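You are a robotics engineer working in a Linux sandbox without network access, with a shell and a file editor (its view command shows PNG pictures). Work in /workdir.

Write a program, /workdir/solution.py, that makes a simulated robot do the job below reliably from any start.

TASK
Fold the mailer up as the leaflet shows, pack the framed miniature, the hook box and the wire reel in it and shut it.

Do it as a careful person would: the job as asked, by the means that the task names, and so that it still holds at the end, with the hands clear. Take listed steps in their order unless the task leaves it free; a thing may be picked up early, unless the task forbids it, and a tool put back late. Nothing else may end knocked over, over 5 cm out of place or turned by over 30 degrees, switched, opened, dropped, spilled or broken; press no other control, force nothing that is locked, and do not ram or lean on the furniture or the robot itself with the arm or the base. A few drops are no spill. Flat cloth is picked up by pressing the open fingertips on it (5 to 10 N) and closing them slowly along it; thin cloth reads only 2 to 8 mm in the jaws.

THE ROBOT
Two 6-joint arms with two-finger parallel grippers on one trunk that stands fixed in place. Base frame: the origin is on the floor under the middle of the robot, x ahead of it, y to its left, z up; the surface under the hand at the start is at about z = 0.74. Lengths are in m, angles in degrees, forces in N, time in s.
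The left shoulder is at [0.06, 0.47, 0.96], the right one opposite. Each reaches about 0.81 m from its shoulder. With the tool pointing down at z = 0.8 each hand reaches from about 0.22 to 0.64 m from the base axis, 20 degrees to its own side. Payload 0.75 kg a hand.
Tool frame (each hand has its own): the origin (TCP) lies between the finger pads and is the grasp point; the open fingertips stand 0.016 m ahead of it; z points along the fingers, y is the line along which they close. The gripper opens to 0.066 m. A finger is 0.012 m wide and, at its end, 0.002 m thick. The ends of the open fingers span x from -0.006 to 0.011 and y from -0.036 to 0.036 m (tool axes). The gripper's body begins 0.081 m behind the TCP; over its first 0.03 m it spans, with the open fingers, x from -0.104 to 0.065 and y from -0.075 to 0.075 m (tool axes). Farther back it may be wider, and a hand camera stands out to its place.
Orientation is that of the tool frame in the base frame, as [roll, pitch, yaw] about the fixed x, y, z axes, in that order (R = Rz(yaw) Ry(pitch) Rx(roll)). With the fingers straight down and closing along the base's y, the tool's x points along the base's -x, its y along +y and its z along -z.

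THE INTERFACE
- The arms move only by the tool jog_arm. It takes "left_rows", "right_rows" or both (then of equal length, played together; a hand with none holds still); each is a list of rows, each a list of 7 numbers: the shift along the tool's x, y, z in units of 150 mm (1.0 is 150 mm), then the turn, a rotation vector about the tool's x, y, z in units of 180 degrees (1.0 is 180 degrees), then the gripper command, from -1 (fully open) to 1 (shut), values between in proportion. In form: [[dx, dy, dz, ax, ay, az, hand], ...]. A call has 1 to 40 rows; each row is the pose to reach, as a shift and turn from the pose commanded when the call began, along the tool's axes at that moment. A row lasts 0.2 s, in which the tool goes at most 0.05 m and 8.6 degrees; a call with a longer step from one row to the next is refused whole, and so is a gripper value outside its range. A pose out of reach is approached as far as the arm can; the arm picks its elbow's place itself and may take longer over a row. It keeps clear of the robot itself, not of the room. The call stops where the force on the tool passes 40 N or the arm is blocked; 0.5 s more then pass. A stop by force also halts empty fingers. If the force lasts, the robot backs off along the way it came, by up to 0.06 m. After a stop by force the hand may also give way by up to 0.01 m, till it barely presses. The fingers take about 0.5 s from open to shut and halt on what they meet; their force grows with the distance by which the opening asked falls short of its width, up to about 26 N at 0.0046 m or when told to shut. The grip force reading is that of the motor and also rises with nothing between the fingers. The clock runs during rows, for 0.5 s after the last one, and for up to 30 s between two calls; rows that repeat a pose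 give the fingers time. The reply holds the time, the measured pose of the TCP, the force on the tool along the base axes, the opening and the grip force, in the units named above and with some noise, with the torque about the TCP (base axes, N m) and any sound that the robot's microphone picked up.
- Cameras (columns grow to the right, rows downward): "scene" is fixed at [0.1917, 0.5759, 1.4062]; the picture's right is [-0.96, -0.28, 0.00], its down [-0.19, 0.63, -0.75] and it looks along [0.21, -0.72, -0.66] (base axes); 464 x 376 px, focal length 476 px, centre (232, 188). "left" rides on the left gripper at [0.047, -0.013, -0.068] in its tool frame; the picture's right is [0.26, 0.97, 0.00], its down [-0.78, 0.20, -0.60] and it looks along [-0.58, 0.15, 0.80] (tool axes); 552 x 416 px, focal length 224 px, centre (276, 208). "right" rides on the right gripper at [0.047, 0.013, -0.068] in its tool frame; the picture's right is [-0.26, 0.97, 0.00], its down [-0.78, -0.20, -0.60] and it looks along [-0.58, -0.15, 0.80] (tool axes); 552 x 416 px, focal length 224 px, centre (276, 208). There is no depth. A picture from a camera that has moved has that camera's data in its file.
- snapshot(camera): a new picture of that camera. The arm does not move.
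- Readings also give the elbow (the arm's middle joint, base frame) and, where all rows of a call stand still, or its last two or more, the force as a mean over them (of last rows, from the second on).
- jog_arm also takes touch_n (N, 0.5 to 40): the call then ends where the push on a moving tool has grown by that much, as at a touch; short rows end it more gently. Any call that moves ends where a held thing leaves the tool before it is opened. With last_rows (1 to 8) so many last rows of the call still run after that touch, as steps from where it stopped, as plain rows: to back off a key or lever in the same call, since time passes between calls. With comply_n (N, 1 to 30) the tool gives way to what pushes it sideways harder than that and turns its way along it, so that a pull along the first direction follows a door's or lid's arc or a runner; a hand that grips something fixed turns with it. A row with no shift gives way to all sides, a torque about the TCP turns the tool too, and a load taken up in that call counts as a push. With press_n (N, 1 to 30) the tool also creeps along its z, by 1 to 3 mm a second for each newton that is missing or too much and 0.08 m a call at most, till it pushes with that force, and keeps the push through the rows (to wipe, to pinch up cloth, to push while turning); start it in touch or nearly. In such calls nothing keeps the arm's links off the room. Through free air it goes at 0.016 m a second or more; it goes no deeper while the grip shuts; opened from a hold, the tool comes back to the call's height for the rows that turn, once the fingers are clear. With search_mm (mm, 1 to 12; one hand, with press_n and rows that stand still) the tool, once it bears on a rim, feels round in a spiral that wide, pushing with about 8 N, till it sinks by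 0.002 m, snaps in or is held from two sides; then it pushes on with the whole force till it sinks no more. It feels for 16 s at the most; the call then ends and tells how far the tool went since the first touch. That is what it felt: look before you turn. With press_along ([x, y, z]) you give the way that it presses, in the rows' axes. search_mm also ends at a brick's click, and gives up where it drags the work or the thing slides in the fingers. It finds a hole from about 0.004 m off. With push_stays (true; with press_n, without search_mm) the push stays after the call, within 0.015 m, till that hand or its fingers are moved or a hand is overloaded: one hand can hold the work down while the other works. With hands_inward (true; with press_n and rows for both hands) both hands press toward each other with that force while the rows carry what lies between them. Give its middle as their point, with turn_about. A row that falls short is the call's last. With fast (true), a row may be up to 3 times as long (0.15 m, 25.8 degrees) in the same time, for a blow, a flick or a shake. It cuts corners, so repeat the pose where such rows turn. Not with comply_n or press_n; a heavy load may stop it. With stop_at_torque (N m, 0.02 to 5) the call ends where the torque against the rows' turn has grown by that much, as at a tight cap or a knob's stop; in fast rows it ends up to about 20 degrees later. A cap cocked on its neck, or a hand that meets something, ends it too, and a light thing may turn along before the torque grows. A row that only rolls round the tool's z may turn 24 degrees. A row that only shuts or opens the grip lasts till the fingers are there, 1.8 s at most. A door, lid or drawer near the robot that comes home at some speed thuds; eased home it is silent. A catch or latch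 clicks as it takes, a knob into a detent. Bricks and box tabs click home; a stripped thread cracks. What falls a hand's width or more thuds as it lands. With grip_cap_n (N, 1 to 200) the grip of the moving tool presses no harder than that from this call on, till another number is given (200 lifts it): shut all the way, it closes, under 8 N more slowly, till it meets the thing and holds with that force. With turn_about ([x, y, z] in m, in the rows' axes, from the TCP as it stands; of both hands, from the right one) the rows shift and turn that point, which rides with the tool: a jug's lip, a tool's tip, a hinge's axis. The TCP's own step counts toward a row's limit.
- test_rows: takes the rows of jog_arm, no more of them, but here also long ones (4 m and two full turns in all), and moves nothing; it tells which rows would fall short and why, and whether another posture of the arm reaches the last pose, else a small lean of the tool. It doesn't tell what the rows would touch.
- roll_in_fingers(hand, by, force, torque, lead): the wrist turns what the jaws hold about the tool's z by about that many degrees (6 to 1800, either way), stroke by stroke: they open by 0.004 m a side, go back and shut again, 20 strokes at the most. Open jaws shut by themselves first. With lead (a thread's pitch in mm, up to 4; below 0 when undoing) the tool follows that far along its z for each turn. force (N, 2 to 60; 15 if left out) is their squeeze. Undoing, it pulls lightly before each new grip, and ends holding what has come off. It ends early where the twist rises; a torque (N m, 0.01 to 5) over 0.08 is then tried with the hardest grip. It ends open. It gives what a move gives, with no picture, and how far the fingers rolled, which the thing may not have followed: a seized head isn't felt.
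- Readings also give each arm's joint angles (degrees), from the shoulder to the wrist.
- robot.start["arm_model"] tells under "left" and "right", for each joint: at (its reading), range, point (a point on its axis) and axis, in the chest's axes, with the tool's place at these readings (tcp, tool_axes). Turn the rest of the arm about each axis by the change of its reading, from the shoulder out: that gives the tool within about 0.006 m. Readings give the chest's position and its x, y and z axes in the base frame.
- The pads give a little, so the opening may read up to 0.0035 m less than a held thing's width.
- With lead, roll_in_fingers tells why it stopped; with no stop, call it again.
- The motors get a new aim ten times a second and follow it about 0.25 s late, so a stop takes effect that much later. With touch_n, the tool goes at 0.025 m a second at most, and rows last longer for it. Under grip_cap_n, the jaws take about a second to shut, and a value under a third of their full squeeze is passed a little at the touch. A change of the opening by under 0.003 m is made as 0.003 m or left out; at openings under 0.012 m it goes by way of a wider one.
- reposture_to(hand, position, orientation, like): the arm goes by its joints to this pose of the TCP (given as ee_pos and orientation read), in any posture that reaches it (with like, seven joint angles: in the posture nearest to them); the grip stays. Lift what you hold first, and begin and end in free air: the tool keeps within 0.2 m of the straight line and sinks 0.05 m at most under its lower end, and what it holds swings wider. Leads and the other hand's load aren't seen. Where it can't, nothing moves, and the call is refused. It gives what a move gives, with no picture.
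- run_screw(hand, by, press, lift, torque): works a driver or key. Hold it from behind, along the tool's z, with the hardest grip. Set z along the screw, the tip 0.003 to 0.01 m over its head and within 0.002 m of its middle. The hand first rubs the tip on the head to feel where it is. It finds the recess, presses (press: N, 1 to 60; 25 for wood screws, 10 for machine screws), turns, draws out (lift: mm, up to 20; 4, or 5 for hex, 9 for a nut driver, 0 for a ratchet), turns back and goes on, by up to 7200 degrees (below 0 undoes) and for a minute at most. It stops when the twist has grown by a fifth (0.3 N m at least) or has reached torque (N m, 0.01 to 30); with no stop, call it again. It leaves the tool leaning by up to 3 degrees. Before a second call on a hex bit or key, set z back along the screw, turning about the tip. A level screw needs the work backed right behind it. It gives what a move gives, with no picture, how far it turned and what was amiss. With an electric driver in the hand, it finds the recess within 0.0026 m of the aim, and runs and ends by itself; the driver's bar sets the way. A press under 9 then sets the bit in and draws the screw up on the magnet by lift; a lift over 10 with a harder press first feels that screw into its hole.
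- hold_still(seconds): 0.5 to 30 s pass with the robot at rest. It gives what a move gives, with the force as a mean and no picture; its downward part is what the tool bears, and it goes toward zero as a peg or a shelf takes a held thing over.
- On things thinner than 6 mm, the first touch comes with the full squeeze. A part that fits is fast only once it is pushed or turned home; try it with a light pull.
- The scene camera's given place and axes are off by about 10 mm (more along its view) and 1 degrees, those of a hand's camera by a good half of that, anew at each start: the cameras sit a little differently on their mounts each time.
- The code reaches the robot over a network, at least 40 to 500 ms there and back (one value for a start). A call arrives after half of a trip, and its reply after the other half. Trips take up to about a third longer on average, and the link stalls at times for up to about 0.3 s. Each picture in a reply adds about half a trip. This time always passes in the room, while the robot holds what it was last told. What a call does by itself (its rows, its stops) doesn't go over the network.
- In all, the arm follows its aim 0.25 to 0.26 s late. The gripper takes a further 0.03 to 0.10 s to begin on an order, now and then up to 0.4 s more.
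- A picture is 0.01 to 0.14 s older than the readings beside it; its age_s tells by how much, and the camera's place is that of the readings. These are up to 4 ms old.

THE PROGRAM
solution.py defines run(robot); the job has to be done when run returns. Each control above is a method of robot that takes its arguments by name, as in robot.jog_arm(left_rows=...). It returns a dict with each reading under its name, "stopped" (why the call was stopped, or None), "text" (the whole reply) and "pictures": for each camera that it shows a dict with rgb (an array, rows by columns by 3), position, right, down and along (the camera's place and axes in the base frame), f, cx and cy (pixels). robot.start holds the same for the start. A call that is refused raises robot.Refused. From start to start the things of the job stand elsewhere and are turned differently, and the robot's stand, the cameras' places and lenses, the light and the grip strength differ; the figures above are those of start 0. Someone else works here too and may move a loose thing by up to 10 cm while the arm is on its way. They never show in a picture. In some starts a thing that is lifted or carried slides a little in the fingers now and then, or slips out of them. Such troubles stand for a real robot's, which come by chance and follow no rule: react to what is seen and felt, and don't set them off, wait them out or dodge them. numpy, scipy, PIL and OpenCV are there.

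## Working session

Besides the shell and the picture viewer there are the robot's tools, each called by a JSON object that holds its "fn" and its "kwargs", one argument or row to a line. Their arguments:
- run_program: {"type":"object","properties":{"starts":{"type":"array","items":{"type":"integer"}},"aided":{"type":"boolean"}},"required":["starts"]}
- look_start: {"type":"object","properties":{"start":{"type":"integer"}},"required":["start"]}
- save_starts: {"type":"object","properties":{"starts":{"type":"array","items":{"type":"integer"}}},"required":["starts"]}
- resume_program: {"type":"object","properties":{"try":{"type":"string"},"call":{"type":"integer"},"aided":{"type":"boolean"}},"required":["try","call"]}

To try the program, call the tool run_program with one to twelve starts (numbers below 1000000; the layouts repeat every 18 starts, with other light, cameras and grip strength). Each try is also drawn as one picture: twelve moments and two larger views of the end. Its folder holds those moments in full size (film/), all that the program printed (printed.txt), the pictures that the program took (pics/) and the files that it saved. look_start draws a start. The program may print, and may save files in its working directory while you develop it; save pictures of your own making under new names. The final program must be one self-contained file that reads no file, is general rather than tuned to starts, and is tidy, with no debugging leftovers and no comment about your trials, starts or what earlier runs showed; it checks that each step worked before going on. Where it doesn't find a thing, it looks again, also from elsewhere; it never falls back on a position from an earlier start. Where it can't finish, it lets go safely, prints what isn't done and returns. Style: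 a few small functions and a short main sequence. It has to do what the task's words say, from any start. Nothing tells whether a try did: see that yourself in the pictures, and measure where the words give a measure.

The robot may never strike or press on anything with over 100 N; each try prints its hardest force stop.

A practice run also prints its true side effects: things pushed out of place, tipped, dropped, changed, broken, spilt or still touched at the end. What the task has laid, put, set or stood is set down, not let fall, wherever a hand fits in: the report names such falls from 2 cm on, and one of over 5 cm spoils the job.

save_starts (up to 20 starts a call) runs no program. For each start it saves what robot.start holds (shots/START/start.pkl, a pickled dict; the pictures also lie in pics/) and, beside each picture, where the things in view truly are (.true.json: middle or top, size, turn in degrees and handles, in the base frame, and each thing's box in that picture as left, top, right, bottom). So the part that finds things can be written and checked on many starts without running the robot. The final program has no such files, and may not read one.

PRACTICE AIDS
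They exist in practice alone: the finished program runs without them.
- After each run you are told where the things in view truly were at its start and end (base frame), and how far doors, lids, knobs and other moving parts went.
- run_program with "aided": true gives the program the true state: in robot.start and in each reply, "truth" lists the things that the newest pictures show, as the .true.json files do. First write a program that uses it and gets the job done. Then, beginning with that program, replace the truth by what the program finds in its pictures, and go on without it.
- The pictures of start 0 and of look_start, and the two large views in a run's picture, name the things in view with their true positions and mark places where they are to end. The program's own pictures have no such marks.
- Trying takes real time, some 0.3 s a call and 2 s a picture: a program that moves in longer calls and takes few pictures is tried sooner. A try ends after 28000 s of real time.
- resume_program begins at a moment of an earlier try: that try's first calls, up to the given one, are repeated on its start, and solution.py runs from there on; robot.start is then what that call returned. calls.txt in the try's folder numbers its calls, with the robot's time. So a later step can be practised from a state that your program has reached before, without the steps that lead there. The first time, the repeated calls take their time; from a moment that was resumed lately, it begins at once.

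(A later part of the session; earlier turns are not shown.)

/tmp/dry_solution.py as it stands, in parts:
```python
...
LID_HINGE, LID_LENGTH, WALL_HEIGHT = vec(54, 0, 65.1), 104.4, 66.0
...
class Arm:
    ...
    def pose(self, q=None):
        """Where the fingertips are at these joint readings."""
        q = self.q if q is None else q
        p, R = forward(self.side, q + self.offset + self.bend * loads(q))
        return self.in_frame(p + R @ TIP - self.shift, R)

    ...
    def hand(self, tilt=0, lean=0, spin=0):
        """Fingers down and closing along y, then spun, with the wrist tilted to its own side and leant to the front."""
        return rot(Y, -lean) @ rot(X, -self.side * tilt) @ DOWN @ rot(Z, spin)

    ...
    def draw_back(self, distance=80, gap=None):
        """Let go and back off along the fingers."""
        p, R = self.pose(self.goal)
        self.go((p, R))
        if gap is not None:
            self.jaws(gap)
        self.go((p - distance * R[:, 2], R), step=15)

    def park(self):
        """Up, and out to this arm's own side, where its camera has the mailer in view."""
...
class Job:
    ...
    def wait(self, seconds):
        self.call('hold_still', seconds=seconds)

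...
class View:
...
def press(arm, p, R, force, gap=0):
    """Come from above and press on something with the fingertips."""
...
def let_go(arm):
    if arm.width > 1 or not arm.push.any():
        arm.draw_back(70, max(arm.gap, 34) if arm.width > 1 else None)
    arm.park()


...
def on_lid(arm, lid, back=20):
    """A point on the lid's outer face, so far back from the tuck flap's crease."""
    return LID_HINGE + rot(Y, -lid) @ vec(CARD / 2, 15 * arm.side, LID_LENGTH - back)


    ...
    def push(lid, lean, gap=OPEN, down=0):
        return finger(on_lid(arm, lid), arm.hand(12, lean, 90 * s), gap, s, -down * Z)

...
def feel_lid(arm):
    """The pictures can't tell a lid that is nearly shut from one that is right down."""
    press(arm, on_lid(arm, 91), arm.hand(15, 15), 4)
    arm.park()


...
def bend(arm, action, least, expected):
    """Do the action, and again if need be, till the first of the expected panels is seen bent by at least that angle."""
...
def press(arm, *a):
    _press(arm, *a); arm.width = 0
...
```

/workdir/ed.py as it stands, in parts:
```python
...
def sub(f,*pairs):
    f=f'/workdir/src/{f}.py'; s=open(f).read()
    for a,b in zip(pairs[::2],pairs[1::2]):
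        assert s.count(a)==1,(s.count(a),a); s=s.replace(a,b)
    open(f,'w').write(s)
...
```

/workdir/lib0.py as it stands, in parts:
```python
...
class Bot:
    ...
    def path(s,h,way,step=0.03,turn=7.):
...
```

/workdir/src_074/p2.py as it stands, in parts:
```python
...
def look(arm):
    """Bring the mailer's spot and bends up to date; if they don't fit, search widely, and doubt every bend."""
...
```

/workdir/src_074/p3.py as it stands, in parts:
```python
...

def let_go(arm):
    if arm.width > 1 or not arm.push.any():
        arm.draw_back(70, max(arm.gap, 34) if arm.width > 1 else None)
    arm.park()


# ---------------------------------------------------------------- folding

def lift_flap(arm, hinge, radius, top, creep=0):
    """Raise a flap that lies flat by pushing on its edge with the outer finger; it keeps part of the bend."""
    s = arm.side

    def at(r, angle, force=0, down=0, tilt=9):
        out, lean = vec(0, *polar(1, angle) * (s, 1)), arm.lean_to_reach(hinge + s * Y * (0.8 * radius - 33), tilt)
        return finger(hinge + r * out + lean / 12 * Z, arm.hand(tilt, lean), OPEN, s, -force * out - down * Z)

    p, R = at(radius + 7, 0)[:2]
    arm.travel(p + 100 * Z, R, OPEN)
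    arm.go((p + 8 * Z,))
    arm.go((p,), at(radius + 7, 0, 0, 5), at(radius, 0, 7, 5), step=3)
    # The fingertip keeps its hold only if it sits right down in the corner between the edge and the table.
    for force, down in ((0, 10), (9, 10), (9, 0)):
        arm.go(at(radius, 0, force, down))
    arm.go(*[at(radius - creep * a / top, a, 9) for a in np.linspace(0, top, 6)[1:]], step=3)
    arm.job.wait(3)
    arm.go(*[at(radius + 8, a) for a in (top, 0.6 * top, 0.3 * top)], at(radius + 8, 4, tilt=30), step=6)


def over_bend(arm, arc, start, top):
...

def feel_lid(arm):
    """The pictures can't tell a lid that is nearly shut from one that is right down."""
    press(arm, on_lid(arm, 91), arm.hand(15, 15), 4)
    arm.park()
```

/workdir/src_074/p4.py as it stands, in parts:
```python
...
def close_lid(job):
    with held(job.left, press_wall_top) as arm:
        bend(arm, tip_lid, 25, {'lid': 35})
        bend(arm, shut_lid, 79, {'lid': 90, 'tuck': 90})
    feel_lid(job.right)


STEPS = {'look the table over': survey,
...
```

```bash
cd /workdir; cat > v/ed75.py <<'EOF'
import sys; sys.path.insert(0, '/workdir')
from ed import *
sub('p3', '''def let_go(arm):
    if arm.width > 1 or not arm.push.any():
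        arm.draw_back(70, max(arm.gap, 34) if arm.width > 1 else None)
    arm.park()
''', '''def let_go(arm):
    if arm.width > 1:
        arm.draw_back(70, max(arm.gap, 34))
    elif not arm.push.any():
        arm.draw_back(70)
    elif arm.pose()[0][2] > WALL_HEIGHT / 2:  # fingertips pressed on hollow card may be caught in it
        arm.draw_back(30)
    arm.park()
''')
sub('p3', '''def feel_lid(arm):
    """The pictures can't tell a lid that is nearly shut from one that is right down."""
    press(arm, on_lid(arm, 91), arm.hand(15, 15), 4)
    arm.park()
''', '''def hold_lid(arm):
    """This also tells a lid that is right down from one that is nearly shut, which the pictures can't."""
    press(arm, on_lid(arm, 91), arm.hand(15, 15), 8)
''')
sub('p4', '''        bend(arm, shut_lid, 79, {'lid': 90, 'tuck': 90})
    feel_lid(job.right)
''', '''        bend(arm, shut_lid, 79, {'lid': 90, 'tuck': 90})
        hold_lid(arm)
    let_go(arm)
''')
sub('p4', '''        job.wait(3)
        arm.park()
        look(arm)
''', '''        job.wait(3)
        let_go(arm)
        look(arm)
''')
EOF
python3 v/ed75.py; diff -r src src_074; cat build.sh; cat src/p2.py
```

```text
diff -r src/p3.py src_074/p3.py
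47,52c47,48
<     if arm.width > 1:
<         arm.draw_back(70, max(arm.gap, 34))
<     elif not arm.push.any():
<         arm.draw_back(70)
<     elif arm.pose()[0][2] > WALL_HEIGHT / 2:  # fingertips pressed on hollow card may be caught in it
<         arm.draw_back(30)
---
>     if arm.width > 1 or not arm.push.any():
>         arm.draw_back(70, max(arm.gap, 34) if arm.width > 1 else None)
402,404c398,401
< def hold_lid(arm):
<     """This also tells a lid that is right down from one that is nearly shut, which the pictures can't."""
<     press(arm, on_lid(arm, 91), arm.hand(15, 15), 8)
---
> def feel_lid(arm):
>     """The pictures can't tell a lid that is nearly shut from one that is right down."""
>     press(arm, on_lid(arm, 91), arm.hand(15, 15), 4)
>     arm.park()
diff -r src/p4.py src_074/p4.py
344c344
<         let_go(arm)
---
>         arm.park()
393,394c393
<         hold_lid(arm)
<     let_go(arm)
---
>     feel_lid(job.right)
#!/bin/bash
cat src/p1.py src/p2.py src/p3.py src/p4.py "$@" > solution.py


# ---------------------------------------------------------------- seeing

def rim(outline):
    """Points about 5 mm apart on an anticlockwise outline, and the outward normal at each."""
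    points, normals = [], []
    for a, b in zip(outline, np.roll(outline, -1, 0)):
        n = max(1, round(np.linalg.norm(b - a) / 5))
        points += [a + (b - a) * (i + 0.5) / n for i in range(n)]
        normals += [np.cross(unit(b - a), Z)] * n
    return np.array(points), np.array(normals)


RIMS = {name: rim(panel.outline) for name, panel in PANELS.items()}


def slab(spot, points, normals, thickness, R, t):
    """A flat piece in the base frame: its rim points, their normals, and the way from them to one face."""
    axes, origin = placed(spot)
    R = axes @ R
    return np.array([points @ R.T + axes @ t + origin, normals @ R.T, 0 * points + thickness / 2 * R[:, 2]])


def mailer_slabs(spot, angles):
    return [slab(spot, *RIMS[name], CARD, *frame) for name, frame in panel_frames(angles).items()]


def balanced(rgb):
    """The picture without its colour cast, judged by the green table, and with overexposed card made warm again."""
    blown = rgb[..., 0] > 250
    pixels = cv2.resize(rgb, None, fx=0.25, fy=0.25, interpolation=cv2.INTER_AREA).reshape(-1, 3)
    felt = pixels[(pixels[:, 1] > 1.05 * pixels[:, ::2].max(1)) & (pixels[:, 1] > 60)]
    if len(felt) > 200:
        rgb = rgb * np.float32(vec(0.318, 0.377, 0.305) / np.median(felt / felt.sum(1)[:, None], 0))
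    blown &= abs(rgb[..., 2] / (rgb[..., 1] + 1) - 0.74) < 0.09
    return np.maximum(rgb, (blown * rgb[..., 2])[..., None] * np.float32([1.58, 1.34, 1]))


class View:
    """A picture from a hand camera."""

    def __init__(self, arm, picture):
        self.arm, self.f, self.middle = arm, picture['f'], vec(picture['cx'], picture['cy']) - 0.5
        eye, axes = camera_pose(picture)
        R = axes @ arm.mount[1].T
        self.q = inverse(arm.side, eye - R @ arm.mount[0], R)
        self.loads, self.rgb = loads(self.q), balanced(picture['rgb'].astype('f4'))
        self.place()

    def place(self):
        """Work out where the camera was, by the arm's present calibration."""
        arm = self.arm
        p, R = forward(arm.side, self.q + arm.offset + arm.bend * self.loads)
        self.eye, self.axes = p - arm.shift + R @ arm.lens[0], R @ arm.lens[1]

    def depth(self, points):
        return (points - self.eye) @ self.axes[:, 2]

    def project(self, points):
        local = (points - self.eye) @ self.axes
        return local[:, :2] / np.maximum(local[:, 2:], 1) * self.f + self.middle

    def on_plane(self, pixels, height):
        rays = np.c_[(pixels - self.middle) / self.f, np.ones(len(pixels))] @ self.axes.T
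        return self.eye + rays * (TABLE + height - self.eye[2]) / np.minimum(rays[:, 2:], -0.05)

    def silhouette(self, slabs, shrink=1):
        mask = np.zeros(np.array(self.rgb.shape[:2]) // shrink, 'u1')
        for points, _, half in slabs:
            corners = np.vstack([points + half, points - half])
            pixels = self.project(corners[self.depth(corners) > 15])
            if len(pixels) > 2:
                cv2.fillConvexPoly(mask, cv2.convexHull(np.int32(((pixels + 0.5) / shrink - 0.5) * 16)), 1, shift=4)
        return mask

    @cached_property
    def colours(self):
        """For each kind of surface, the pixels that may show it."""
        soft = cv2.GaussianBlur(self.rgb, (0, 0), 1)
        total = soft.sum(2) + 10
        red, green, blue = np.moveaxis(soft, 2, 0) / total
        ruddy, yellow, dark = red - green, green - blue, total < 0.36 * np.percentile(total, 70)
        kinds = {'table': (ruddy < -0.025) & (yellow > 0.025) & (yellow < 0.13),
                 'card': 2 * ruddy + yellow > 0.15,
                 'framed miniature': (ruddy > -0.025) & (ruddy < 0.5 * yellow) & (yellow > 0.14) | (total > 560) & (abs(ruddy) < 0.025),
                 'hook box': (ruddy + yellow < -0.08) & (yellow < -0.03),
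                 'wire reel': (ruddy > 0.08) & (yellow < 0.45 * ruddy)}
        return {kind: pixels & ~dark for kind, pixels in kinds.items()} | {'dark': dark}

    @cached_property
    def card_votes(self):
        """At half size: above zero on card, below on what lies behind it, zero on the fingers and on the brown floor."""
        votes = np.select([self.colours[kind] for kind in ('dark', 'card', 'table')], [0, 1, -1], -0.5).astype('f4')
        votes = cv2.resize(votes, None, fx=0.5, fy=0.5, interpolation=cv2.INTER_AREA)
        pixels = 2 * np.argwhere(votes > 0)[:, ::-1]
        votes[votes > 0] *= self.on_plane(pixels, 0)[:, 0] > TABLE_FRONT
        return votes

    def find_edges(self, slabs, reach):
        """Pair the slabs' visible outline with edges in the picture: rim index, face, pixel and normal of each pair."""
        points, normals, half = np.concatenate(slabs, 1)
        pixels = self.project(points)
        along = self.project(points + np.cross(normals, half) / np.linalg.norm(half, axis=1)[:, None]) - pixels
        across = along[:, ::-1] * [1, -1] / (np.linalg.norm(along, axis=1)[:, None] + 1e-9)
        out, face = (np.sign(np.sum((self.project(points + d) - pixels) * across, 1))[:, None] for d in (normals, half))
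        across, face = across * out, face * out
        pixels, mask = self.project(points + face * half), self.silhouette(slabs)
        inside = (self.depth(points) > 30) & np.all((pixels > 6) & (pixels < np.array(mask.shape[::-1]) - 7), 1)
        index = np.flatnonzero(inside)
        for offset in (2, 5):
            index = index[mask[tuple(np.int32(pixels[index] + offset * across[index] + 0.5).T[::-1])] == 0]
        if not len(index):
            return index, face[index], pixels[index], across[index]
        pixels, across, steps = pixels[index], across[index], np.arange(-reach - 3, reach + 3.1, 0.5)
        lines = [(pixels + k * across[:, ::-1] * [1, -1])[:, None] + steps[:, None] * across[:, None] for k in (-1, 0, 1)]
        profile = sum(cv2.remap(self.rgb, line.astype('f4'), None, cv2.INTER_LINEAR, borderMode=cv2.BORDER_REPLICATE)
                      for line in lines) / 3
        signal, fits = card_step(profile)
        drop = sum(signal[:, 6 - k:-6 - k] - signal[:, 6 + k:k - 6] for k in (1, 2, 3)) / 3
        before, at, after = drop[:, :-2], drop[:, 1:-1], drop[:, 2:]
        merit = np.where(fits[:, 1:-1] & (at >= before) & (at > after) & (at > 5), at / (1 + (steps[7:-7] / reach) ** 2), 0)
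        best = np.arange(len(index)), merit.argmax(1)
        shift = steps[7:-7][best[1]] + (before - after)[best] / 4 / np.minimum((before + after - 2 * at)[best], -1e-6)
        good = merit[best] > 0
        return index[good], face[index[good]], (pixels + shift[:, None] * across)[good], across[good]


def card_step(profile):
    """Card is warmer in colour than the table and the leaflet, and these are not as dark as the fingers."""
    signal, total = profile @ vec(1, -0.6, -0.4), profile.sum(2) + 10
    warmth = signal / total
    inner, outer = np.s_[:, :-12], np.s_[:, 12:]
    return signal, (warmth[inner] - warmth[outer] > 0.045) & (warmth[inner] > 0.03) & (total[outer] > 0.3 * total[inner])


def fit(views, shape, start, spread, reaches, extra=lambda: []):
    """Adjust the values that shape() turns into slabs till their outline lies on the pictures' edges.

    Gives the values and the number of rim points that then lie on an edge.
    """
    def misfit(values):
        points, _, half = np.concatenate(shape(values), 1)
        return np.concatenate([np.sum((view.project(points[i] + face * half[i]) - pixels) * across, 1) + view.arm.blur
                               for view, (i, face, pixels, across) in zip(views, pairs)] + [extra()])

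    values = start
    for reach in reaches:
        slabs = shape(values)
        pairs = [view.find_edges(slabs, reach) for view in views]
        miss = left = misfit(values)
        slope = np.array([(misfit(values + nudge / 100) - miss) * 100 for nudge in np.diag(spread)])
        for scale in reach * vec(1, 0.5, 0.3, 0.2, 0.2, 0.2):
            weighed = slope / (1 + (left / scale) ** 2)
            change = -np.linalg.solve(weighed @ slope.T + np.eye(len(start)), weighed @ miss + (values - start) / spread)
            left = miss + change @ slope
        values = values + change * spread
    return values, np.sum(abs(misfit(values)) < 1)


def climb(score, values, steps, scales):
    """Pattern search for the highest score; gives the score and the values."""
    best = score(values)
    for scale in scales:
        moved = True
        while moved:
            moved = False
            for move in scale * np.vstack([np.diag(steps), -np.diag(steps)]):
                trial = score(values + move)
                if trial > best:
                    best, values, moved = trial, values + move, True
    return best, values


def snap(arm):
    arm.job.wait(0.5)
    return View(arm, arm.job.robot.snapshot(camera=arm.name)['pictures'][arm.name])


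def cover(views, spot, angles):
    """How well the mailer's silhouette covers the card in these pictures."""
    slabs = mailer_slabs(spot, angles)
    return sum(np.sum(view.card_votes * view.silhouette(slabs, 2)) for view in views)


def search_mailer(views, spot, angles):
    """Roughly where the mailer is, even if far from that spot; the leaflet's drawings lie beyond the search."""
    def score(spot):
        return cover(views, spot, angles) if np.all(abs(spot - WORK_SPOT) < (150, 250, 70)) else -np.inf

    return max((climb(score, spot + turn * Z, vec(4, 4, 1.5), (8, 4, 2, 1)) for turn in (0, -30, 30)), key=lambda r: r[0])[1]


def fit_mailer(views, spot, angles, expected):
    """The spot, the bends and the support that pictures give, if the expected bends may or may not have come about."""
    changed = list(expected)

    def search(start):
        def score(values):
            return cover(views, values[:3], angles | dict(zip(changed, values[3:]))) - np.sum(abs(values - start) / steps) * 4

        steps = np.r_[1, 1, 0.5, [4] * len(changed)]
        return climb(score, start, steps, (8, 4, 2, 1))

    starts = [np.r_[spot, [guess[name] for name in changed]] for guess in (expected, angles)[:1 + bool(expected)]]
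    values = max(map(search, starts), key=lambda r: r[0])[1]
    bent = changed + [name for name in PANELS if angles[name] and name not in changed]
    start = np.r_[values, [angles[name] for name in bent[len(changed):]]]
    spread = np.r_[2, 2, 1, [3] * len(changed), [1] * (len(bent) - len(changed))]
    values, support = fit(views, lambda values: mailer_slabs(values[:3], angles | dict(zip(bent, values[3:]))), start, spread,
                          (8, 5, 3, 3))
    return values[:3], angles | dict(zip(bent, values[3:])), support


def lies_on_lid(view):
    """Whether the half-folded blank has rocked over backward."""
    job = view.arm.job
    angles = job.angles | job.expected

    def score(base):
        return climb(lambda spot: cover([view], spot, angles | {'base': base}), job.spot, vec(2, 2, 1), (4, 2, 1))[0]

    return 15 < angles['back'] < 60 and not job.other(view.arm).push.any() and score(angles['back']) > score(0)


def more_views(arm):
    """Ever more pictures of the mailer, from the parking place on; lid and wing show well only from the side and from above."""
    views = [snap(arm)]
    if lies_on_lid(views[0]):
        hold_base(arm, -10, 165)
        let_go(arm)
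        views = [snap(arm)]
    for x, y, z, tilt, lean, spin in ((0, 230, 175, 15, 10, 90), (-15, 110, 230, 5, 20, 0)):
        if 'lid' not in arm.job.expected:
            yield views
        arm.travel(vec(x, y * arm.side, z), arm.hand(tilt, lean, spin * arm.side), OPEN)
        views.append(snap(arm))
        arm.park()
    yield views


def look(arm):
    """Bring the mailer's spot and bends up to date; if they don't fit, search widely, and doubt every bend."""
    job = arm.job
    for views in more_views(arm):
        for wide in False, True:
            spot = search_mailer(views, job.spot, job.angles | job.expected) if wide else job.spot
            doubted = {name: angle for name, angle in job.angles.items() if angle and wide and len(views) > 1}
            spot, angles, support = fit_mailer(views, spot, job.angles, doubted | job.expected)
            if support >= 45 + 60 * len(views):
                job.spot, job.angles, job.expected = spot, angles, {}
                return
    raise Trouble('the mailer is not in sight')


# ---------------------------------------------------------------- calibration

FINGERTIP_CORNERS = np.array([[8, -33, 16], [-2.2, -33, 16], [8, 33, 16], [-2.2, 33, 16]])


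def fingertip_pixels(arm, view):
    local = (FINGERTIP_CORNERS - arm.lens[0]) @ arm.lens[1]
    return local[:, :2] / local[:, 2:] * view.f + view.middle


def calibration_poses(arm, count=14):
    """Varied poses, like those of the work, from which the camera sees the flat blank."""
    random, poses, (axes, origin) = arm.job.random, [], placed(arm.job.spot)
    for _ in range(4000):
        spin = np.linspace(-50, 130, count)[len(poses)] + random.uniform(-25, 25)
        R = arm.hand(random.uniform(0, 50), random.uniform(-15, 35), spin * arm.side)
        sight = R @ vec(-0.3, 0.05 * arm.side, 0.95)
        target = vec(30, 30 * arm.side, 0) + random.normal(0, 25, 3) * [1, 1, 0]
        p = target - sight * random.uniform(160, 300) + R @ (TIP - arm.lens[0])
        q, forwards = arm.joints(p, R), [(axes @ (p - d * R[:, 2]) + origin)[0] for d in (0, 135)]
        if sight[2] < -0.55 and p[2] > 60 and p[0] < 130 and min(forwards) > 260 and joint_room(q) > 8 and abs(q[3]) < 2.1:
            poses.append((p, R))
            if len(poses) == count:
                return poses
    raise Trouble('the blank lies out of reach')


def overview(arm):
    """Pictures of this arm's side of the table; the hand ends well clear of the mailer."""
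    for x, y, lean, spin in ((500, 270, 5, 0), (480, 320, 0, -70), (330, 330, 0, 0), (400, 400, 0, 20)):
        arm.travel(*arm.in_frame(vec(x, y * arm.side, TABLE + 210), arm.hand(10, lean, spin * arm.side)), OPEN)
        yield snap(arm)


def find_fingertips(views):
    """The pixels of FINGERTIP_CORNERS: the dark fingers are all that the pictures have in common."""
    grey = cv2.GaussianBlur(np.percentile([view.rgb.mean(2) for view in views], 60, 0).astype('f4'), (0, 0), 0.7)
    level = np.mean(np.percentile(grey[100:300], (10, 60)))
    near = np.ones((9, 9))
    level = np.where(cv2.morphologyEx(np.uint8(grey < level), cv2.MORPH_GRADIENT, near),
                     (cv2.dilate(grey, near) + cv2.erode(grey, near)) / 2, level)
    dark = np.uint8(cv2.resize(grey - level, None, fx=4, fy=4) < 0)
    dark[:, dark.shape[1] // 2] = 0  # the gripper's rail may join the fingers
    labels = cv2.connectedComponents(cv2.morphologyEx(dark, cv2.MORPH_OPEN, near))[1]
    corners = []
    for side, columns in ((1, np.s_[:480]), (-1, np.s_[-480:])):
        finger_mask = np.uint8(labels == np.bincount(labels[800:1520, columns].ravel())[1:].argmax() + 1)
        contour = max(cv2.findContours(finger_mask, cv2.RETR_EXTERNAL, cv2.CHAIN_APPROX_NONE)[0], key=len)
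        contour = (contour[::4 * side, 0] + 0.5) / 4 - 0.5
        contour = np.roll(contour, 90 - np.argmax(contour @ [0.6 * side, -0.8]), 0)
        knee = 40 + np.argmax(abs((contour[40:90] - contour[90]) @ ((contour[40] - contour[90])[::-1] * [1, -1])))
        lines = []
        for stretch in contour[95:135], contour[knee + 3:87], contour[knee - 40:knee - 3]:
            du, dv, u, v = cv2.fitLine(stretch.astype('f4'), cv2.DIST_HUBER, 0, 0.01, 0.01).ravel()
            lines.append(np.cross([u, v, 1], [u + du, v + dv, 1]))
        corners += [np.cross(line, lines[1]) for line in lines[::2]]
    return np.array([corner[:2] / corner[2] for corner in corners])


def align(arm, views, spot):
    """A rough start for calibrate: the blank's spot and the wrist's offsets by which its silhouettes fit best."""
    def errors(wrist):
        return np.r_[0, 0, 0, wrist, 0 * ARM_SPREAD[6:]]

    def score(values):
        arm.calibrate(errors(values[3:]))
        for view in views:
            view.place()
        return cover(views, values[:3], {})

    values = climb(score, np.r_[spot, 0, 0, 0], vec(4, 4, 1.5, 0.7, 0.7, 0.7), (6, 3, 1.5, 0.7))[1]
    return np.r_[values[:3], errors(values[3:])]


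def calibrate(views, tips, start, reaches):
    """Fit the blank's spot and the errors of the arms in tips, which gives each one's fingertip pixels."""
    def shape(values):
        for arm, own in zip(tips, values[3:].reshape(len(tips), -1)):
            arm.calibrate(own)
        for view in views:
            view.place()
        return [slab(values[:3], *RIMS[name], CARD, np.eye(3), Z * CARD / 2) for name in PANELS]

    def extra():
        return np.repeat([fingertip_pixels(arm, views[0]) - pixels for arm, pixels in tips.items()], 20)

    return fit(views, shape, start, np.r_[50, 50, 10, np.tile(ARM_SPREAD, len(tips))], reaches, extra=extra)


# ---------------------------------------------------------------- finding things

def oblong(length, width):
    return np.array([[1, 1, 0], [-1, 1, 0], [-1, -1, 0], [1, -1, 0]]) * vec(length, width, 0) / 2


# A thing is gripped across its y. The lean keeps the hand clear of lid and front wall at the thing's place in the box.
Thing = namedtuple('Thing', 'outline width height place lean')
THINGS = {'framed miniature': Thing(oblong(84, 58), 58, 16, (3, 34), 17),
          'hook box': Thing(oblong(38, 55), 55, 17, (31, -35), 30),
          'wire reel': Thing(np.array([[*polar(22, a), 0] for a in range(0, 360, 10)]), 44, 17, (-17, -38), 3)}


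def thing_slabs(name, spot):
    thing = THINGS[name]
    return [slab(spot, *rim(thing.outline), thing.height, np.eye(3), Z * thing.height / 2)]


def patches(view, name):
    """The outlines of the largest patches of a thing's colour; by glare and shade, parts of it may have the card's."""
    for pixels in view.colours[name], view.colours[name] | view.colours['card']:
        mask = cv2.morphologyEx(np.uint8(pixels), cv2.MORPH_CLOSE, np.ones((5, 5)))
        yield from sorted(cv2.findContours(mask, cv2.RETR_EXTERNAL, cv2.CHAIN_APPROX_NONE)[0], key=len)[-8:]


def spot_thing(view, name):
    """Where the thing lies on the table, if this picture shows all of it."""
    thing, colours, found = THINGS[name], view.colours, []
    for patch in patches(view, name):
        points = view.on_plane(patch[:, 0], thing.height)
        middle, size, yaw = cv2.minAreaRect(points[:, :2].astype('f4'))
        share = size[0] * size[1] / cv2.contourArea(thing.outline[:, :2].astype('f4'))
        on_table = room_at(view.arm.job.room, placed((*middle, 0))[1][None])[0] > 0
        if not (0.3 < share < 2.5 and on_table and np.linalg.norm(points[0] - view.eye) < 450):
            continue
        hull = cv2.fillConvexPoly(np.uint8(colours[name]), cv2.convexHull(patch), 1) > 0
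        votes = np.select([hull, colours['dark'], colours['table']], [1, 0, -1], 0.2).astype('f4')
        score, spot = max((climb(lambda spot: np.sum(votes * view.silhouette(thing_slabs(name, spot))), vec(*middle, yaw + turn),
                                 vec(1, 1, 2), (4, 2, 1, 0.5)) for turn in (0, 90)), key=lambda r: r[0])
        inside = view.silhouette(thing_slabs(name, spot))
        ring = cv2.dilate(inside, np.ones((21, 21))) > cv2.dilate(inside, np.ones((11, 11)))
        alone = colours['table'][ring].mean() > 0.4 and (colours['card'] | colours[name])[ring].mean() < 0.2
        whole = not inside[[0, -1]].any() and not inside[:, [0, -1]].any()
        if alone and whole and colours[name][inside > 0].mean() > 0.1:
            found.append((score / inside.sum(), spot))
    match, spot = max(found, key=lambda r: r[0], default=(0, None))
    return spot if match >= 0.6 else None


def seen_in_box(view, name):
    """Whether the thing's colour shows through the box's opening."""
    pixels = np.argwhere(cv2.erode(np.uint8(view.colours[name]), np.ones((3, 3))))[:, ::-1]
    axes, origin = placed(view.arm.job.spot)
    places = np.array([(view.on_plane(pixels, height) - origin) @ axes for height in (20, WALL_HEIGHT)])
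    return np.all(abs(places) < (BASE_X, LID_Y, 99), (0, 2)).sum() > 40


CELL, MAP_CORNER = 4, vec(100, -700)


def paint(grid, slabs, margin, value):
    for points, normals, _ in slabs:
        cv2.fillPoly(grid, [np.int32(((points + margin * normals)[:, :2] - MAP_CORNER) / CELL + 0.5)[:, ::-1]], value)


def map_table(views, spot):
    """A grid over the base frame's x and y that marks the bare table, the air before it and the flat blank at that spot."""
    cells = np.stack(np.mgrid[:200, :350], 2) * CELL + MAP_CORNER
    points = np.c_[cells.reshape(-1, 2), np.full(200 * 350, TABLE)]
    votes = np.zeros((200, 350), 'f4')
    for view in views:
        near = (view.depth(points) > 30) & (np.linalg.norm(points - view.eye, axis=1) < 3 * (view.eye[2] - TABLE))
        pixels = np.where(near[:, None], view.project(points), -9).reshape(200, 350, 2).astype('f4')
        bare = np.select([view.colours['dark'], view.colours['table']], [0, 1], -0.6).astype('f4')
        votes += cv2.remap(bare, pixels, None, cv2.INTER_NEAREST)
    free = np.uint8(votes > 0)
    paint(free, mailer_slabs(spot, {}), 12, 1)
    free[:(TABLE_FRONT + 20 - int(MAP_CORNER[0])) // CELL] = 1
    return cv2.medianBlur(free, 3)


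def without_things(free):
    return cv2.morphologyEx(free, cv2.MORPH_CLOSE, np.ones((25, 25)))


def room_map(free):
    """For each cell, how far the nearest obstacle is; below zero inside one."""
    return CELL * (cv2.distanceTransform(free, cv2.DIST_L2, 5) - cv2.distanceTransform(1 - free, cv2.DIST_L2, 5))


def room_at(room, points):
    """The room round points of the base frame; there is more higher up, for the leaflet leans back."""
    cells = np.clip(np.int32((points[:, :2] - MAP_CORNER) / CELL + 0.5), 0, np.array(room.shape) - 1)
    return room[tuple(cells.T)] + 0.45 * (points[:, 2] - TABLE)
```

```bash
cd /workdir; export OMP_NUM_THREADS=1; ./build.sh src/dev.py; timeout 500 python3 dry.py 0 14 2>&1 | tail -12
```

```text
0 clock 1677
   no plan framed miniature [705. 265.  75.]
   no plan framed miniature [632.6 284.4  75. ]
14 clock 1749 
   J fold_back_ears/fold_back_ear/over_bend -1 -1 [65, 18, 130, -64, 18, -176] 
   P fold_back_ears/fold_back_ear/lift_flap -1 -15 
   P fold_back_ears/fold_back_ear -1 -17 
   P fold_back_ears/fold_back_ear/over_bend -1 1 
   P start_walls/bend_back_wall/steer_back_wall -1 -2
```

{"fn": "run_program", "kwargs": {
  "starts": [162,167,174,178,179,184,186,187,189,191,193,194],
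  "aided": true
}}

```text
start 162: the program ran to its end; ended at 1513 s after 772 calls; force stops 0; side effects: mailer left roll is still touched; picture: runs/075_start162/film.png
truly, at the start (base frame, m): mailer middle [0.347, -0.091, 0.741], turned -91.0 degrees; framed miniature middle [0.506, 0.205, 0.748], turned 32.0 degrees; mailer inside top [0.351, -0.091, 0.743], turned -91.0 degrees; hook box middle [0.554, -0.313, 0.748], turned -148.0 degrees; wire reel middle [0.465, -0.297, 0.748], turned 95.0 degrees; mailer right wall top middle [0.343, -0.261, 0.741], turned to 0.0 degrees (shut 90.0, open 0.0); mailer right outer wall middle [0.343, -0.226, 0.741], turned to -0.0 degrees (shut 90.0, open 0.0); mailer right inner wall middle [0.342, -0.295, 0.741], turned to 0.0 degrees (shut 90.0, open 0.0); mailer right front ear middle [0.26, -0.213, 0.741], turned to -0.0 degrees (shut 90.0, open 0.0); mailer left front ear middle [0.265, 0.035, 0.741], turned to -0.0 degrees (shut 90.0, open 0.0); mailer right back ear middle [0.428, -0.216, 0.741], turned to 0.0 degrees (shut 90.0, open 0.0); mailer left outer wall middle [0.35, 0.044, 0.741], turned to -0.0 degrees (shut 90.0, open 0.0); mailer left wall top middle [0.35, 0.079, 0.741], turned to 0.0 degrees (shut 90.0, open 0.0); mailer left inner wall middle [0.351, 0.113, 0.741], turned to 0.0 degrees (shut 90.0, open 0.0); mailer front wall middle [0.261, -0.089, 0.741], turned to 0.0 degrees (shut 90.0, open 0.0); mailer left back ear middle [0.433, 0.031, 0.741], turned to 0.0 degrees (shut 90.0, open 0.0)
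truly, at the end (base frame, m): mailer middle [0.336, 0.174, 0.795], turned -67.0 degrees; framed miniature middle [0.34, 0.164, 0.799], turned -158.0 degrees; mailer inside top [0.34, 0.175, 0.796], turned -67.0 degrees; hook box middle [0.386, 0.13, 0.77], turned -68.0 degrees; wire reel middle [0.343, 0.106, 0.767], turned 121.0 degrees; mailer left wall top middle [0.315, 0.223, 0.9], turned to 92.4 degrees (shut 90.0, open 0.0); mailer left lid wing middle [0.314, 0.227, 0.873], turned to 96.5 degrees (shut 90.0, open 0.0); mailer left inner wall middle [0.31, 0.234, 0.872], turned to 87.0 degrees (shut 90.0, open 0.0); mailer left outer wall middle [0.307, 0.24, 0.875], turned to 89.6 degrees (shut 90.0, open 0.0); mailer lid middle [0.348, 0.145, 0.847], turned to 91.4 degrees (shut 90.0, open 0.0); mailer tuck flap middle [0.295, 0.139, 0.821], turned to 88.2 degrees (shut 90.0, open 0.0); mailer front wall middle [0.292, 0.137, 0.821], turned to 89.3 degrees (shut 90.0, open 0.0); mailer back wall middle [0.391, 0.18, 0.822], turned to 91.1 degrees (shut 90.0, open 0.0); mailer right lid wing middle [0.376, 0.084, 0.779], turned to 89.0 degrees (shut 90.0, open 0.0); mailer right wall top middle [0.382, 0.065, 0.797], turned to 83.6 degrees (shut 90.0, open 0.0); mailer right inner wall middle [0.375, 0.082, 0.773], turned to 95.7 degrees (shut 90.0, open 0.0)
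truly, parts that move: mailer right wall top turns from 90 (shut) to 0 (open) degrees: 0 at the start, -0.1 to 97.5 on the way, 83.6 at the end; mailer right outer wall turns from 90 (shut) to 0 (open) degrees: -0 at the start, -0.1 to 90.5 on the way, 89.6 at the end; mailer right inner wall turns from 90 (shut) to 0 (open) degrees: 0 at the start, -0.1 to 107.8 on the way, 95.7 at the end; mailer right front ear turns from 90 (shut) to 0 (open) degrees: -0 at the start, -17.2 to 157.3 on the way, 89.5 at the end; mailer left front ear turns from 90 (shut) to 0 (open) degrees: -0 at the start, -17.2 to 149.7 on the way, 89.5 at the end; mailer right back ear turns from 90 (shut) to 0 (open) degrees: 0 at the start, 0 to 153.6 on the way, 89.5 at the end; mailer left outer wall turns from 90 (shut) to 0 (open) degrees: -0 at the start, -0 to 90.5 on the way, 89.6 at the end; mailer left wall top turns from 90 (shut) to 0 (open) degrees: 0 at the start, 0 to 94.9 on the way, 92.4 at the end

start 167: the program ran to its end; ended at 1478 s after 776 calls; force stops 0; side effects: mailer left roll is still touched; picture: runs/075_start167/film.png
truly, at the start (base frame, m): mailer middle [0.289, -0.073, 0.741], turned -79.0 degrees; framed miniature middle [0.417, 0.254, 0.748], turned -23.0 degrees; mailer inside top [0.293, -0.072, 0.743], turned -79.0 degrees; hook box middle [0.593, -0.318, 0.748], turned -97.0 degrees; wire reel middle [0.441, -0.28, 0.748], turned 117.0 degrees; mailer left outer wall middle [0.263, 0.059, 0.741], turned to -0.0 degrees (shut 90.0, open 0.0); mailer left wall top middle [0.256, 0.093, 0.741], turned to 0.0 degrees (shut 90.0, open 0.0); mailer left back ear middle [0.347, 0.065, 0.741], turned to 0.0 degrees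 (shut 90.0, open 0.0); mailer left inner wall middle [0.249, 0.127, 0.741], turned to 0.0 degrees (shut 90.0, open 0.0); mailer left front ear middle [0.182, 0.031, 0.741], turned to -0.0 degrees (shut 90.0, open 0.0); mailer back wall middle [0.373, -0.056, 0.741], turned to -0.0 degrees (shut 90.0, open 0.0); mailer left lid wing middle [0.433, 0.073, 0.741], turned to 0.0 degrees (shut 90.0, open 0.0); mailer front wall middle [0.206, -0.09, 0.741], turned to 0.0 degrees (shut 90.0, open 0.0); mailer right inner wall middle [0.33, -0.273, 0.741], turned to 0.0 degrees (shut 90.0, open 0.0); mailer right wall top middle [0.323, -0.24, 0.741], turned to 0.0 degrees (shut 90.0, open 0.0); mailer lid middle [0.456, -0.04, 0.741], turned to -0.0 degrees (shut 90.0, open 0.0)
truly, at the end (base frame, m): mailer middle [0.335, 0.172, 0.795], turned -69.0 degrees; framed miniature middle [0.334, 0.16, 0.799], turned -159.0 degrees; mailer inside top [0.339, 0.172, 0.796], turned -69.0 degrees; hook box middle [0.387, 0.128, 0.77], turned -70.0 degrees; wire reel middle [0.344, 0.106, 0.767], turned 140.0 degrees; mailer left wall top middle [0.316, 0.221, 0.9], turned to 92.3 degrees (shut 90.0, open 0.0); mailer left lid wing middle [0.315, 0.226, 0.873], turned to 95.0 degrees (shut 90.0, open 0.0); mailer left inner wall middle [0.311, 0.233, 0.872], turned to 87.0 degrees (shut 90.0, open 0.0); mailer left outer wall middle [0.309, 0.239, 0.875], turned to 89.6 degrees (shut 90.0, open 0.0); mailer lid middle [0.347, 0.143, 0.847], turned to 91.4 degrees (shut 90.0, open 0.0); mailer tuck flap middle [0.293, 0.138, 0.821], turned to 88.2 degrees (shut 90.0, open 0.0); mailer front wall middle [0.29, 0.137, 0.821], turned to 89.3 degrees (shut 90.0, open 0.0); mailer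 back wall middle [0.391, 0.176, 0.822], turned to 91.1 degrees (shut 90.0, open 0.0); mailer right lid wing middle [0.372, 0.08, 0.779], turned to 89.1 degrees (shut 90.0, open 0.0); mailer right wall top middle [0.378, 0.061, 0.797], turned to 78.7 degrees (shut 90.0, open 0.0); mailer right inner wall middle [0.371, 0.079, 0.773], turned to 100.5 degrees (shut 90.0, open 0.0)
truly, parts that move: mailer left outer wall turns from 90 (shut) to 0 (open) degrees: -0 at the start, -0 to 91 on the way, 89.6 at the end; mailer left wall top turns from 90 (shut) to 0 (open) degrees: 0 at the start, -0.1 to 95 on the way, 92.3 at the end; mailer left back ear turns from 90 (shut) to 0 (open) degrees: 0 at the start, 0 to 156.4 on the way, 89.5 at the end; mailer left inner wall turns from 90 (shut) to 0 (open) degrees: 0 at the start, -0.2 to 109.6 on the way, 87 at the end; mailer left front ear turns from 90 (shut) to 0 (open) degrees: -0 at the start, -17 to 150.9 on the way, 89.5 at the end; mailer back wall turns from 90 (shut) to 0 (open) degrees: -0 at the start, -0 to 92.5 on the way, 91.1 at the end; mailer left lid wing turns from 90 (shut) to 0 (open) degrees: 0 at the start, -0.1 to 162.2 on the way, 95 at the end; mailer front wall turns from 90 (shut) to 0 (open) degrees: 0 at the start, 0 to 142.6 on the way, 89.3 at the end

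start 174: the program ran to its end; ended at 1550 s after 812 calls; force stops 0; side effects: none; picture: runs/075_start174/film.png
truly, at the start (base frame, m): mailer middle [0.364, 0.034, 0.741], turned -95.0 degrees; framed miniature middle [0.494, 0.285, 0.748], turned -132.0 degrees; mailer inside top [0.368, 0.033, 0.743], turned -95.0 degrees; hook box middle [0.426, -0.427, 0.748], turned 130.0 degrees; wire reel middle [0.395, -0.274, 0.748], turned -78.0 degrees; mailer right inner wall middle [0.345, -0.17, 0.741], turned to 0.0 degrees (shut 90.0, open 0.0); mailer right wall top middle [0.348, -0.135, 0.741], turned to 0.0 degrees (shut 90.0, open 0.0); mailer right outer wall middle [0.351, -0.101, 0.741], turned to -0.0 degrees (shut 90.0, open 0.0); mailer front wall middle [0.279, 0.042, 0.741], turned to 0.0 degrees (shut 90.0, open 0.0); mailer right front ear middle [0.268, -0.082, 0.741], turned to -0.0 degrees (shut 90.0, open 0.0); mailer left front ear middle [0.292, 0.165, 0.741], turned to -0.0 degrees (shut 90.0, open 0.0); mailer right back ear middle [0.436, -0.097, 0.741], turned to 0.0 degrees (shut 90.0, open 0.0); mailer left outer wall middle [0.376, 0.168, 0.741], turned to -0.0 degrees (shut 90.0, open 0.0); mailer left wall top middle [0.38, 0.203, 0.741], turned to 0.0 degrees (shut 90.0, open 0.0); mailer back wall middle [0.449, 0.026, 0.741], turned to -0.0 degrees (shut 90.0, open 0.0); mailer left inner wall middle [0.383, 0.237, 0.741], turned to 0.0 degrees (shut 90.0, open 0.0)
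truly, at the end (base frame, m): mailer middle [0.377, -0.01, 0.741], turned -89.0 degrees; framed miniature middle [0.381, 0.024, 0.751], turned -179.0 degrees; mailer inside top [0.381, -0.01, 0.743], turned -89.0 degrees; hook box middle [0.409, -0.044, 0.751], turned -90.0 degrees; wire reel middle [0.359, -0.046, 0.751], turned -79.0 degrees; mailer right wall top middle [0.378, -0.111, 0.805], turned to 80.4 degrees (shut 90.0, open 0.0); mailer left wall top middle [0.375, 0.09, 0.804], turned to 93.8 degrees (shut 90.0, open 0.0); mailer left outer wall middle [0.375, 0.093, 0.773], turned to 89.6 degrees (shut 90.0, open 0.0); mailer right outer wall middle [0.378, -0.114, 0.773], turned to 89.6 degrees (shut 90.0, open 0.0); mailer right inner wall middle [0.378, -0.107, 0.775], turned to 98.9 degrees (shut 90.0, open 0.0); mailer right lid wing middle [0.379, -0.101, 0.779], turned to 94.4 degrees (shut 90.0, open 0.0); mailer left lid wing middle [0.377, 0.08, 0.779], turned to 94.5 degrees (shut 90.0, open 0.0); mailer left inner wall middle [0.375, 0.086, 0.773], turned to 85.5 degrees (shut 90.0, open 0.0); mailer right back ear middle [0.408, -0.11, 0.771], turned to 89.5 degrees (shut 90.0, open 0.0); mailer lid middle [0.377, -0.01, 0.802], turned to 91.5 degrees (shut 90.0, open 0.0); mailer front wall middle [0.322, -0.011, 0.773], turned to 89.4 degrees (shut 90.0, open 0.0)
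truly, parts that move: mailer right inner wall turns from 90 (shut) to 0 (open) degrees: 0 at the start, 0 to 106.6 on the way, 98.9 at the end; mailer right wall top turns from 90 (shut) to 0 (open) degrees: 0 at the start, 0 to 86.7 on the way, 80.4 at the end; mailer right outer wall turns from 90 (shut) to 0 (open) degrees: -0 at the start, -0.1 to 90.5 on the way, 89.6 at the end; mailer front wall turns from 90 (shut) to 0 (open) degrees: 0 at the start, 0 to 142.1 on the way, 89.4 at the end; mailer right front ear turns from 90 (shut) to 0 (open) degrees: -0 at the start, -14.8 to 149.5 on the way, 89.5 at the end; mailer left front ear turns from 90 (shut) to 0 (open) degrees: -0 at the start, -14.8 to 153.6 on the way, 89.5 at the end; mailer right back ear turns from 90 (shut) to 0 (open) degrees: 0 at the start, 0 to 154.6 on the way, 89.5 at the end; mailer left outer wall turns from 90 (shut) to 0 (open) degrees: -0 at the start, -0.1 to 91.9 on the way, 89.6 at the end
9 TROUBLE the left hand has lost its hold

start 178: the program ran to its end; ended at 2315 s after 1053 calls; force stops 4, the hardest at 57 N; side effects: mailer right inner is still touched; mailer flap is still touched; mailer right roll is still touched; mailer does not stay where it was left; picture: runs/075_start178/film.png
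truly, at the start (base frame, m): mailer middle [0.339, -0.097, 0.741], turned -80.0 degrees; framed miniature middle [0.595, 0.259, 0.748], turned -6.0 degrees; mailer inside top [0.343, -0.096, 0.743], turned -80.0 degrees; hook box middle [0.519, -0.293, 0.748], turned 111.0 degrees; wire reel middle [0.62, -0.37, 0.748], turned -152.0 degrees; mailer right wall top middle [0.369, -0.264, 0.741], turned to 0.0 degrees (shut 90.0, open 0.0); mailer right outer wall middle [0.363, -0.23, 0.741], turned to -0.0 degrees (shut 90.0, open 0.0); mailer right front ear middle [0.278, -0.234, 0.741], turned to -0.0 degrees (shut 90.0, open 0.0); mailer right inner wall middle [0.375, -0.298, 0.741], turned to 0.0 degrees (shut 90.0, open 0.0); mailer left outer wall middle [0.315, 0.036, 0.741], turned to -0.0 degrees (shut 90.0, open 0.0); mailer left front ear middle [0.235, 0.01, 0.741], turned to -0.0 degrees (shut 90.0, open 0.0); mailer left wall top middle [0.309, 0.07, 0.741], turned to 0.0 degrees (shut 90.0, open 0.0); mailer left inner wall middle [0.303, 0.104, 0.741], turned to 0.0 degrees (shut 90.0, open 0.0); mailer right back ear middle [0.444, -0.204, 0.741], turned to 0.0 degrees (shut 90.0, open 0.0); mailer left back ear middle [0.4, 0.04, 0.741], turned to 0.0 degrees (shut 90.0, open 0.0); mailer front wall middle [0.255, -0.112, 0.741], turned to -0.0 degrees (shut 90.0, open 0.0)
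truly, at the end (base frame, m): mailer middle [0.213, 0.008, 0.884], turned -75.0 degrees; framed miniature middle [0.205, -0.006, 0.888], turned 13.0 degrees; mailer inside top [0.217, 0.009, 0.886], turned -75.0 degrees; hook box middle [0.25, -0.051, 0.871], turned -76.0 degrees; wire reel middle [0.206, -0.066, 0.864], turned -114.0 degrees; mailer right wall top middle [0.236, -0.106, 0.906], turned to 89.6 degrees (shut 90.0, open 0.0); mailer right inner wall middle [0.236, -0.091, 0.878], turned to 89.8 degrees (shut 90.0, open 0.0); mailer right front ear middle [0.207, -0.1, 0.873], turned to 89.5 degrees (shut 90.0, open 0.0); mailer right outer wall middle [0.237, -0.097, 0.875], turned to 89.6 degrees (shut 90.0, open 0.0); mailer right lid wing middle [0.275, -0.127, 0.952], turned to 32.9 degrees (shut 90.0, open 0.0); mailer front wall middle [0.16, -0.015, 0.908], turned to 89.4 degrees (shut 90.0, open 0.0); mailer lid middle [0.261, -0.024, 0.995], turned to 6.5 degrees (shut 90.0, open 0.0); mailer back wall middle [0.266, 0.008, 0.918], turned to 89.1 degrees (shut 90.0, open 0.0); mailer tuck flap middle [0.234, -0.056, 1.057], turned to 46.5 degrees (shut 90.0, open 0.0); mailer left lid wing middle [0.218, 0.051, 1.024], turned to 98.6 degrees (shut 90.0, open 0.0); mailer left wall top middle [0.189, 0.075, 0.979], turned to 92.4 degrees (shut 90.0, open 0.0)
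truly, parts that move: mailer right wall top turns from 90 (shut) to 0 (open) degrees: 0 at the start, -0.1 to 97.7 on the way, 89.6 at the end; mailer right outer wall turns from 90 (shut) to 0 (open) degrees: -0 at the start, -0.7 to 90.5 on the way, 89.6 at the end; mailer right front ear turns from 90 (shut) to 0 (open) degrees: -0 at the start, -10.9 to 156.4 on the way, 89.5 at the end; mailer right inner wall turns from 90 (shut) to 0 (open) degrees: 0 at the start, -0.1 to 103 on the way, 89.8 at the end; mailer left outer wall turns from 90 (shut) to 0 (open) degrees: -0 at the start, -0.6 to 91.6 on the way, 89.6 at the end; mailer left front ear turns from 90 (shut) to 0 (open) degrees: -0 at the start, -10.9 to 151.7 on the way, 89.5 at the end; mailer left wall top turns from 90 (shut) to 0 (open) degrees: 0 at the start, -0.1 to 95 on the way, 92.4 at the end; mailer left inner wall turns from 90 (shut) to 0 (open) degrees: 0 at the start, 0 to 108.7 on the way, 86.9 at the end
the left arm was stopped: stopped in row 4 (left hand): the force on the tool passed its limit at 40 N (the readings are from after the stop); the commanded pose is now the measured one
3 TROUBLE the right arm refused a move: row 1 steps farther than a row can; nothing moved
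TIPPED
the left arm does not reach
the left arm does not reach
the left arm does not reach
3 TROUBLE the front panel is not bent far enough
the right arm was stopped: stopped in row 12 (left hand): the force on the tool passed its limit at 40 N (the readings are from after the stop); the commanded pose is now the measured one
the framed miniature is not in the fingers
10 TROUBLE the right arm was stopped: stopped in row 3 (right hand): the force on the tool passed its limit at 57 N (the readings are from after the stop); the commanded pose is now the measured one
10 TROUBLE the fingertips do not rest where they should
10 TROUBLE the mailer is not in sight

start 179: the program ran to its end; ended at 1598 s after 784 calls; force stops 0; side effects: mailer left roll is still touched; picture: runs/075_start179/film.png
truly, at the start (base frame, m): mailer middle [0.344, -0.122, 0.741], turned -89.0 degrees; framed miniature middle [0.445, 0.293, 0.748], turned 122.0 degrees; mailer inside top [0.348, -0.122, 0.743], turned -89.0 degrees; hook box middle [0.68, -0.395, 0.748], turned -20.0 degrees; wire reel middle [0.645, -0.297, 0.748], turned -63.0 degrees; mailer left outer wall middle [0.343, 0.013, 0.741], turned to -0.0 degrees (shut 90.0, open 0.0); mailer left wall top middle [0.343, 0.048, 0.741], turned to 0.0 degrees (shut 90.0, open 0.0); mailer left inner wall middle [0.342, 0.082, 0.741], turned to 0.0 degrees (shut 90.0, open 0.0); mailer left back ear middle [0.427, 0.002, 0.741], turned to 0.0 degrees (shut 90.0, open 0.0); mailer left front ear middle [0.259, 0.001, 0.741], turned to -0.0 degrees (shut 90.0, open 0.0); mailer right inner wall middle [0.346, -0.326, 0.741], turned to 0.0 degrees (shut 90.0, open 0.0); mailer right wall top middle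 [0.346, -0.292, 0.741], turned to 0.0 degrees (shut 90.0, open 0.0); mailer right back ear middle [0.429, -0.245, 0.741], turned to 0.0 degrees (shut 90.0, open 0.0); mailer left lid wing middle [0.513, -0.005, 0.741], turned to 0.0 degrees (shut 90.0, open 0.0); mailer back wall middle [0.43, -0.121, 0.741], turned to -0.0 degrees (shut 90.0, open 0.0); mailer right outer wall middle [0.345, -0.257, 0.741], turned to -0.0 degrees (shut 90.0, open 0.0)
truly, at the end (base frame, m): mailer middle [0.334, 0.174, 0.794], turned -67.0 degrees; framed miniature middle [0.337, 0.164, 0.798], turned 24.0 degrees; mailer inside top [0.338, 0.175, 0.795], turned -67.0 degrees; hook box middle [0.385, 0.131, 0.77], turned -67.0 degrees; wire reel middle [0.342, 0.107, 0.767], turned -36.0 degrees; mailer left wall top middle [0.313, 0.224, 0.899], turned to 93.1 degrees (shut 90.0, open 0.0); mailer left lid wing middle [0.312, 0.228, 0.872], turned to 95.3 degrees (shut 90.0, open 0.0); mailer left inner wall middle [0.308, 0.236, 0.87], turned to 86.2 degrees (shut 90.0, open 0.0); mailer left outer wall middle [0.305, 0.242, 0.874], turned to 89.6 degrees (shut 90.0, open 0.0); mailer lid middle [0.347, 0.146, 0.846], turned to 91.4 degrees (shut 90.0, open 0.0); mailer tuck flap middle [0.293, 0.14, 0.82], turned to 88.2 degrees (shut 90.0, open 0.0); mailer front wall middle [0.291, 0.138, 0.821], turned to 89.3 degrees (shut 90.0, open 0.0); mailer back wall middle [0.39, 0.181, 0.821], turned to 91.1 degrees (shut 90.0, open 0.0); mailer right lid wing middle [0.375, 0.084, 0.779], turned to 89.1 degrees (shut 90.0, open 0.0); mailer right wall top middle [0.382, 0.066, 0.798], turned to 79.7 degrees (shut 90.0, open 0.0); mailer right inner wall middle [0.374, 0.083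, 0.773], turned to 99.6 degrees (shut 90.0, open 0.0)
truly, parts that move: mailer left outer wall turns from 90 (shut) to 0 (open) degrees: -0 at the start, -0.1 to 91.5 on the way, 89.6 at the end; mailer left wall top turns from 90 (shut) to 0 (open) degrees: 0 at the start, -0.1 to 95 on the way, 93.1 at the end; mailer left inner wall turns from 90 (shut) to 0 (open) degrees: 0 at the start, -0.1 to 111.2 on the way, 86.2 at the end; mailer left back ear turns from 90 (shut) to 0 (open) degrees: 0 at the start, 0 to 156.5 on the way, 89.5 at the end; mailer left front ear turns from 90 (shut) to 0 (open) degrees: -0 at the start, -11.7 to 150.1 on the way, 89.5 at the end; mailer right inner wall turns from 90 (shut) to 0 (open) degrees: 0 at the start, 0 to 108.8 on the way, 99.6 at the end; mailer right wall top turns from 90 (shut) to 0 (open) degrees: 0 at the start, -0.1 to 87 on the way, 79.7 at the end; mailer right back ear turns from 90 (shut) to 0 (open) degrees: 0 at the start, 0 to 154.4 on the way, 89.5 at the end

start 184: the program ran to its end; ended at 1489 s after 760 calls; force stops 0; side effects: none; picture: runs/075_start184/film.png
truly, at the start (base frame, m): mailer middle [0.361, -0.108, 0.741], turned -70.0 degrees; framed miniature middle [0.476, 0.288, 0.748], turned 160.0 degrees; mailer inside top [0.365, -0.106, 0.743], turned -70.0 degrees; hook box middle [0.583, -0.372, 0.748], turned 49.0 degrees; wire reel middle [0.451, -0.389, 0.748], turned 88.0 degrees; mailer right inner wall middle [0.432, -0.299, 0.741], turned to 0.0 degrees (shut 90.0, open 0.0); mailer right wall top middle [0.42, -0.267, 0.741], turned to 0.0 degrees (shut 90.0, open 0.0); mailer right outer wall middle [0.408, -0.234, 0.741], turned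 to -0.0 degrees (shut 90.0, open 0.0); mailer right front ear middle [0.325, -0.253, 0.741], turned to -0.0 degrees (shut 90.0, open 0.0); mailer right back ear middle [0.483, -0.194, 0.741], turned to 0.0 degrees (shut 90.0, open 0.0); mailer left wall top middle [0.302, 0.052, 0.741], turned to 0.0 degrees (shut 90.0, open 0.0); mailer left inner wall middle [0.29, 0.084, 0.741], turned to 0.0 degrees (shut 90.0, open 0.0); mailer left outer wall middle [0.314, 0.019, 0.741], turned to -0.0 degrees (shut 90.0, open 0.0); mailer left front ear middle [0.239, -0.021, 0.741], turned to -0.0 degrees (shut 90.0, open 0.0); mailer left back ear middle [0.397, 0.038, 0.741], turned to 0.0 degrees (shut 90.0, open 0.0); mailer right lid wing middle [0.56, -0.157, 0.741], turned to 0.0 degrees (shut 90.0, open 0.0)
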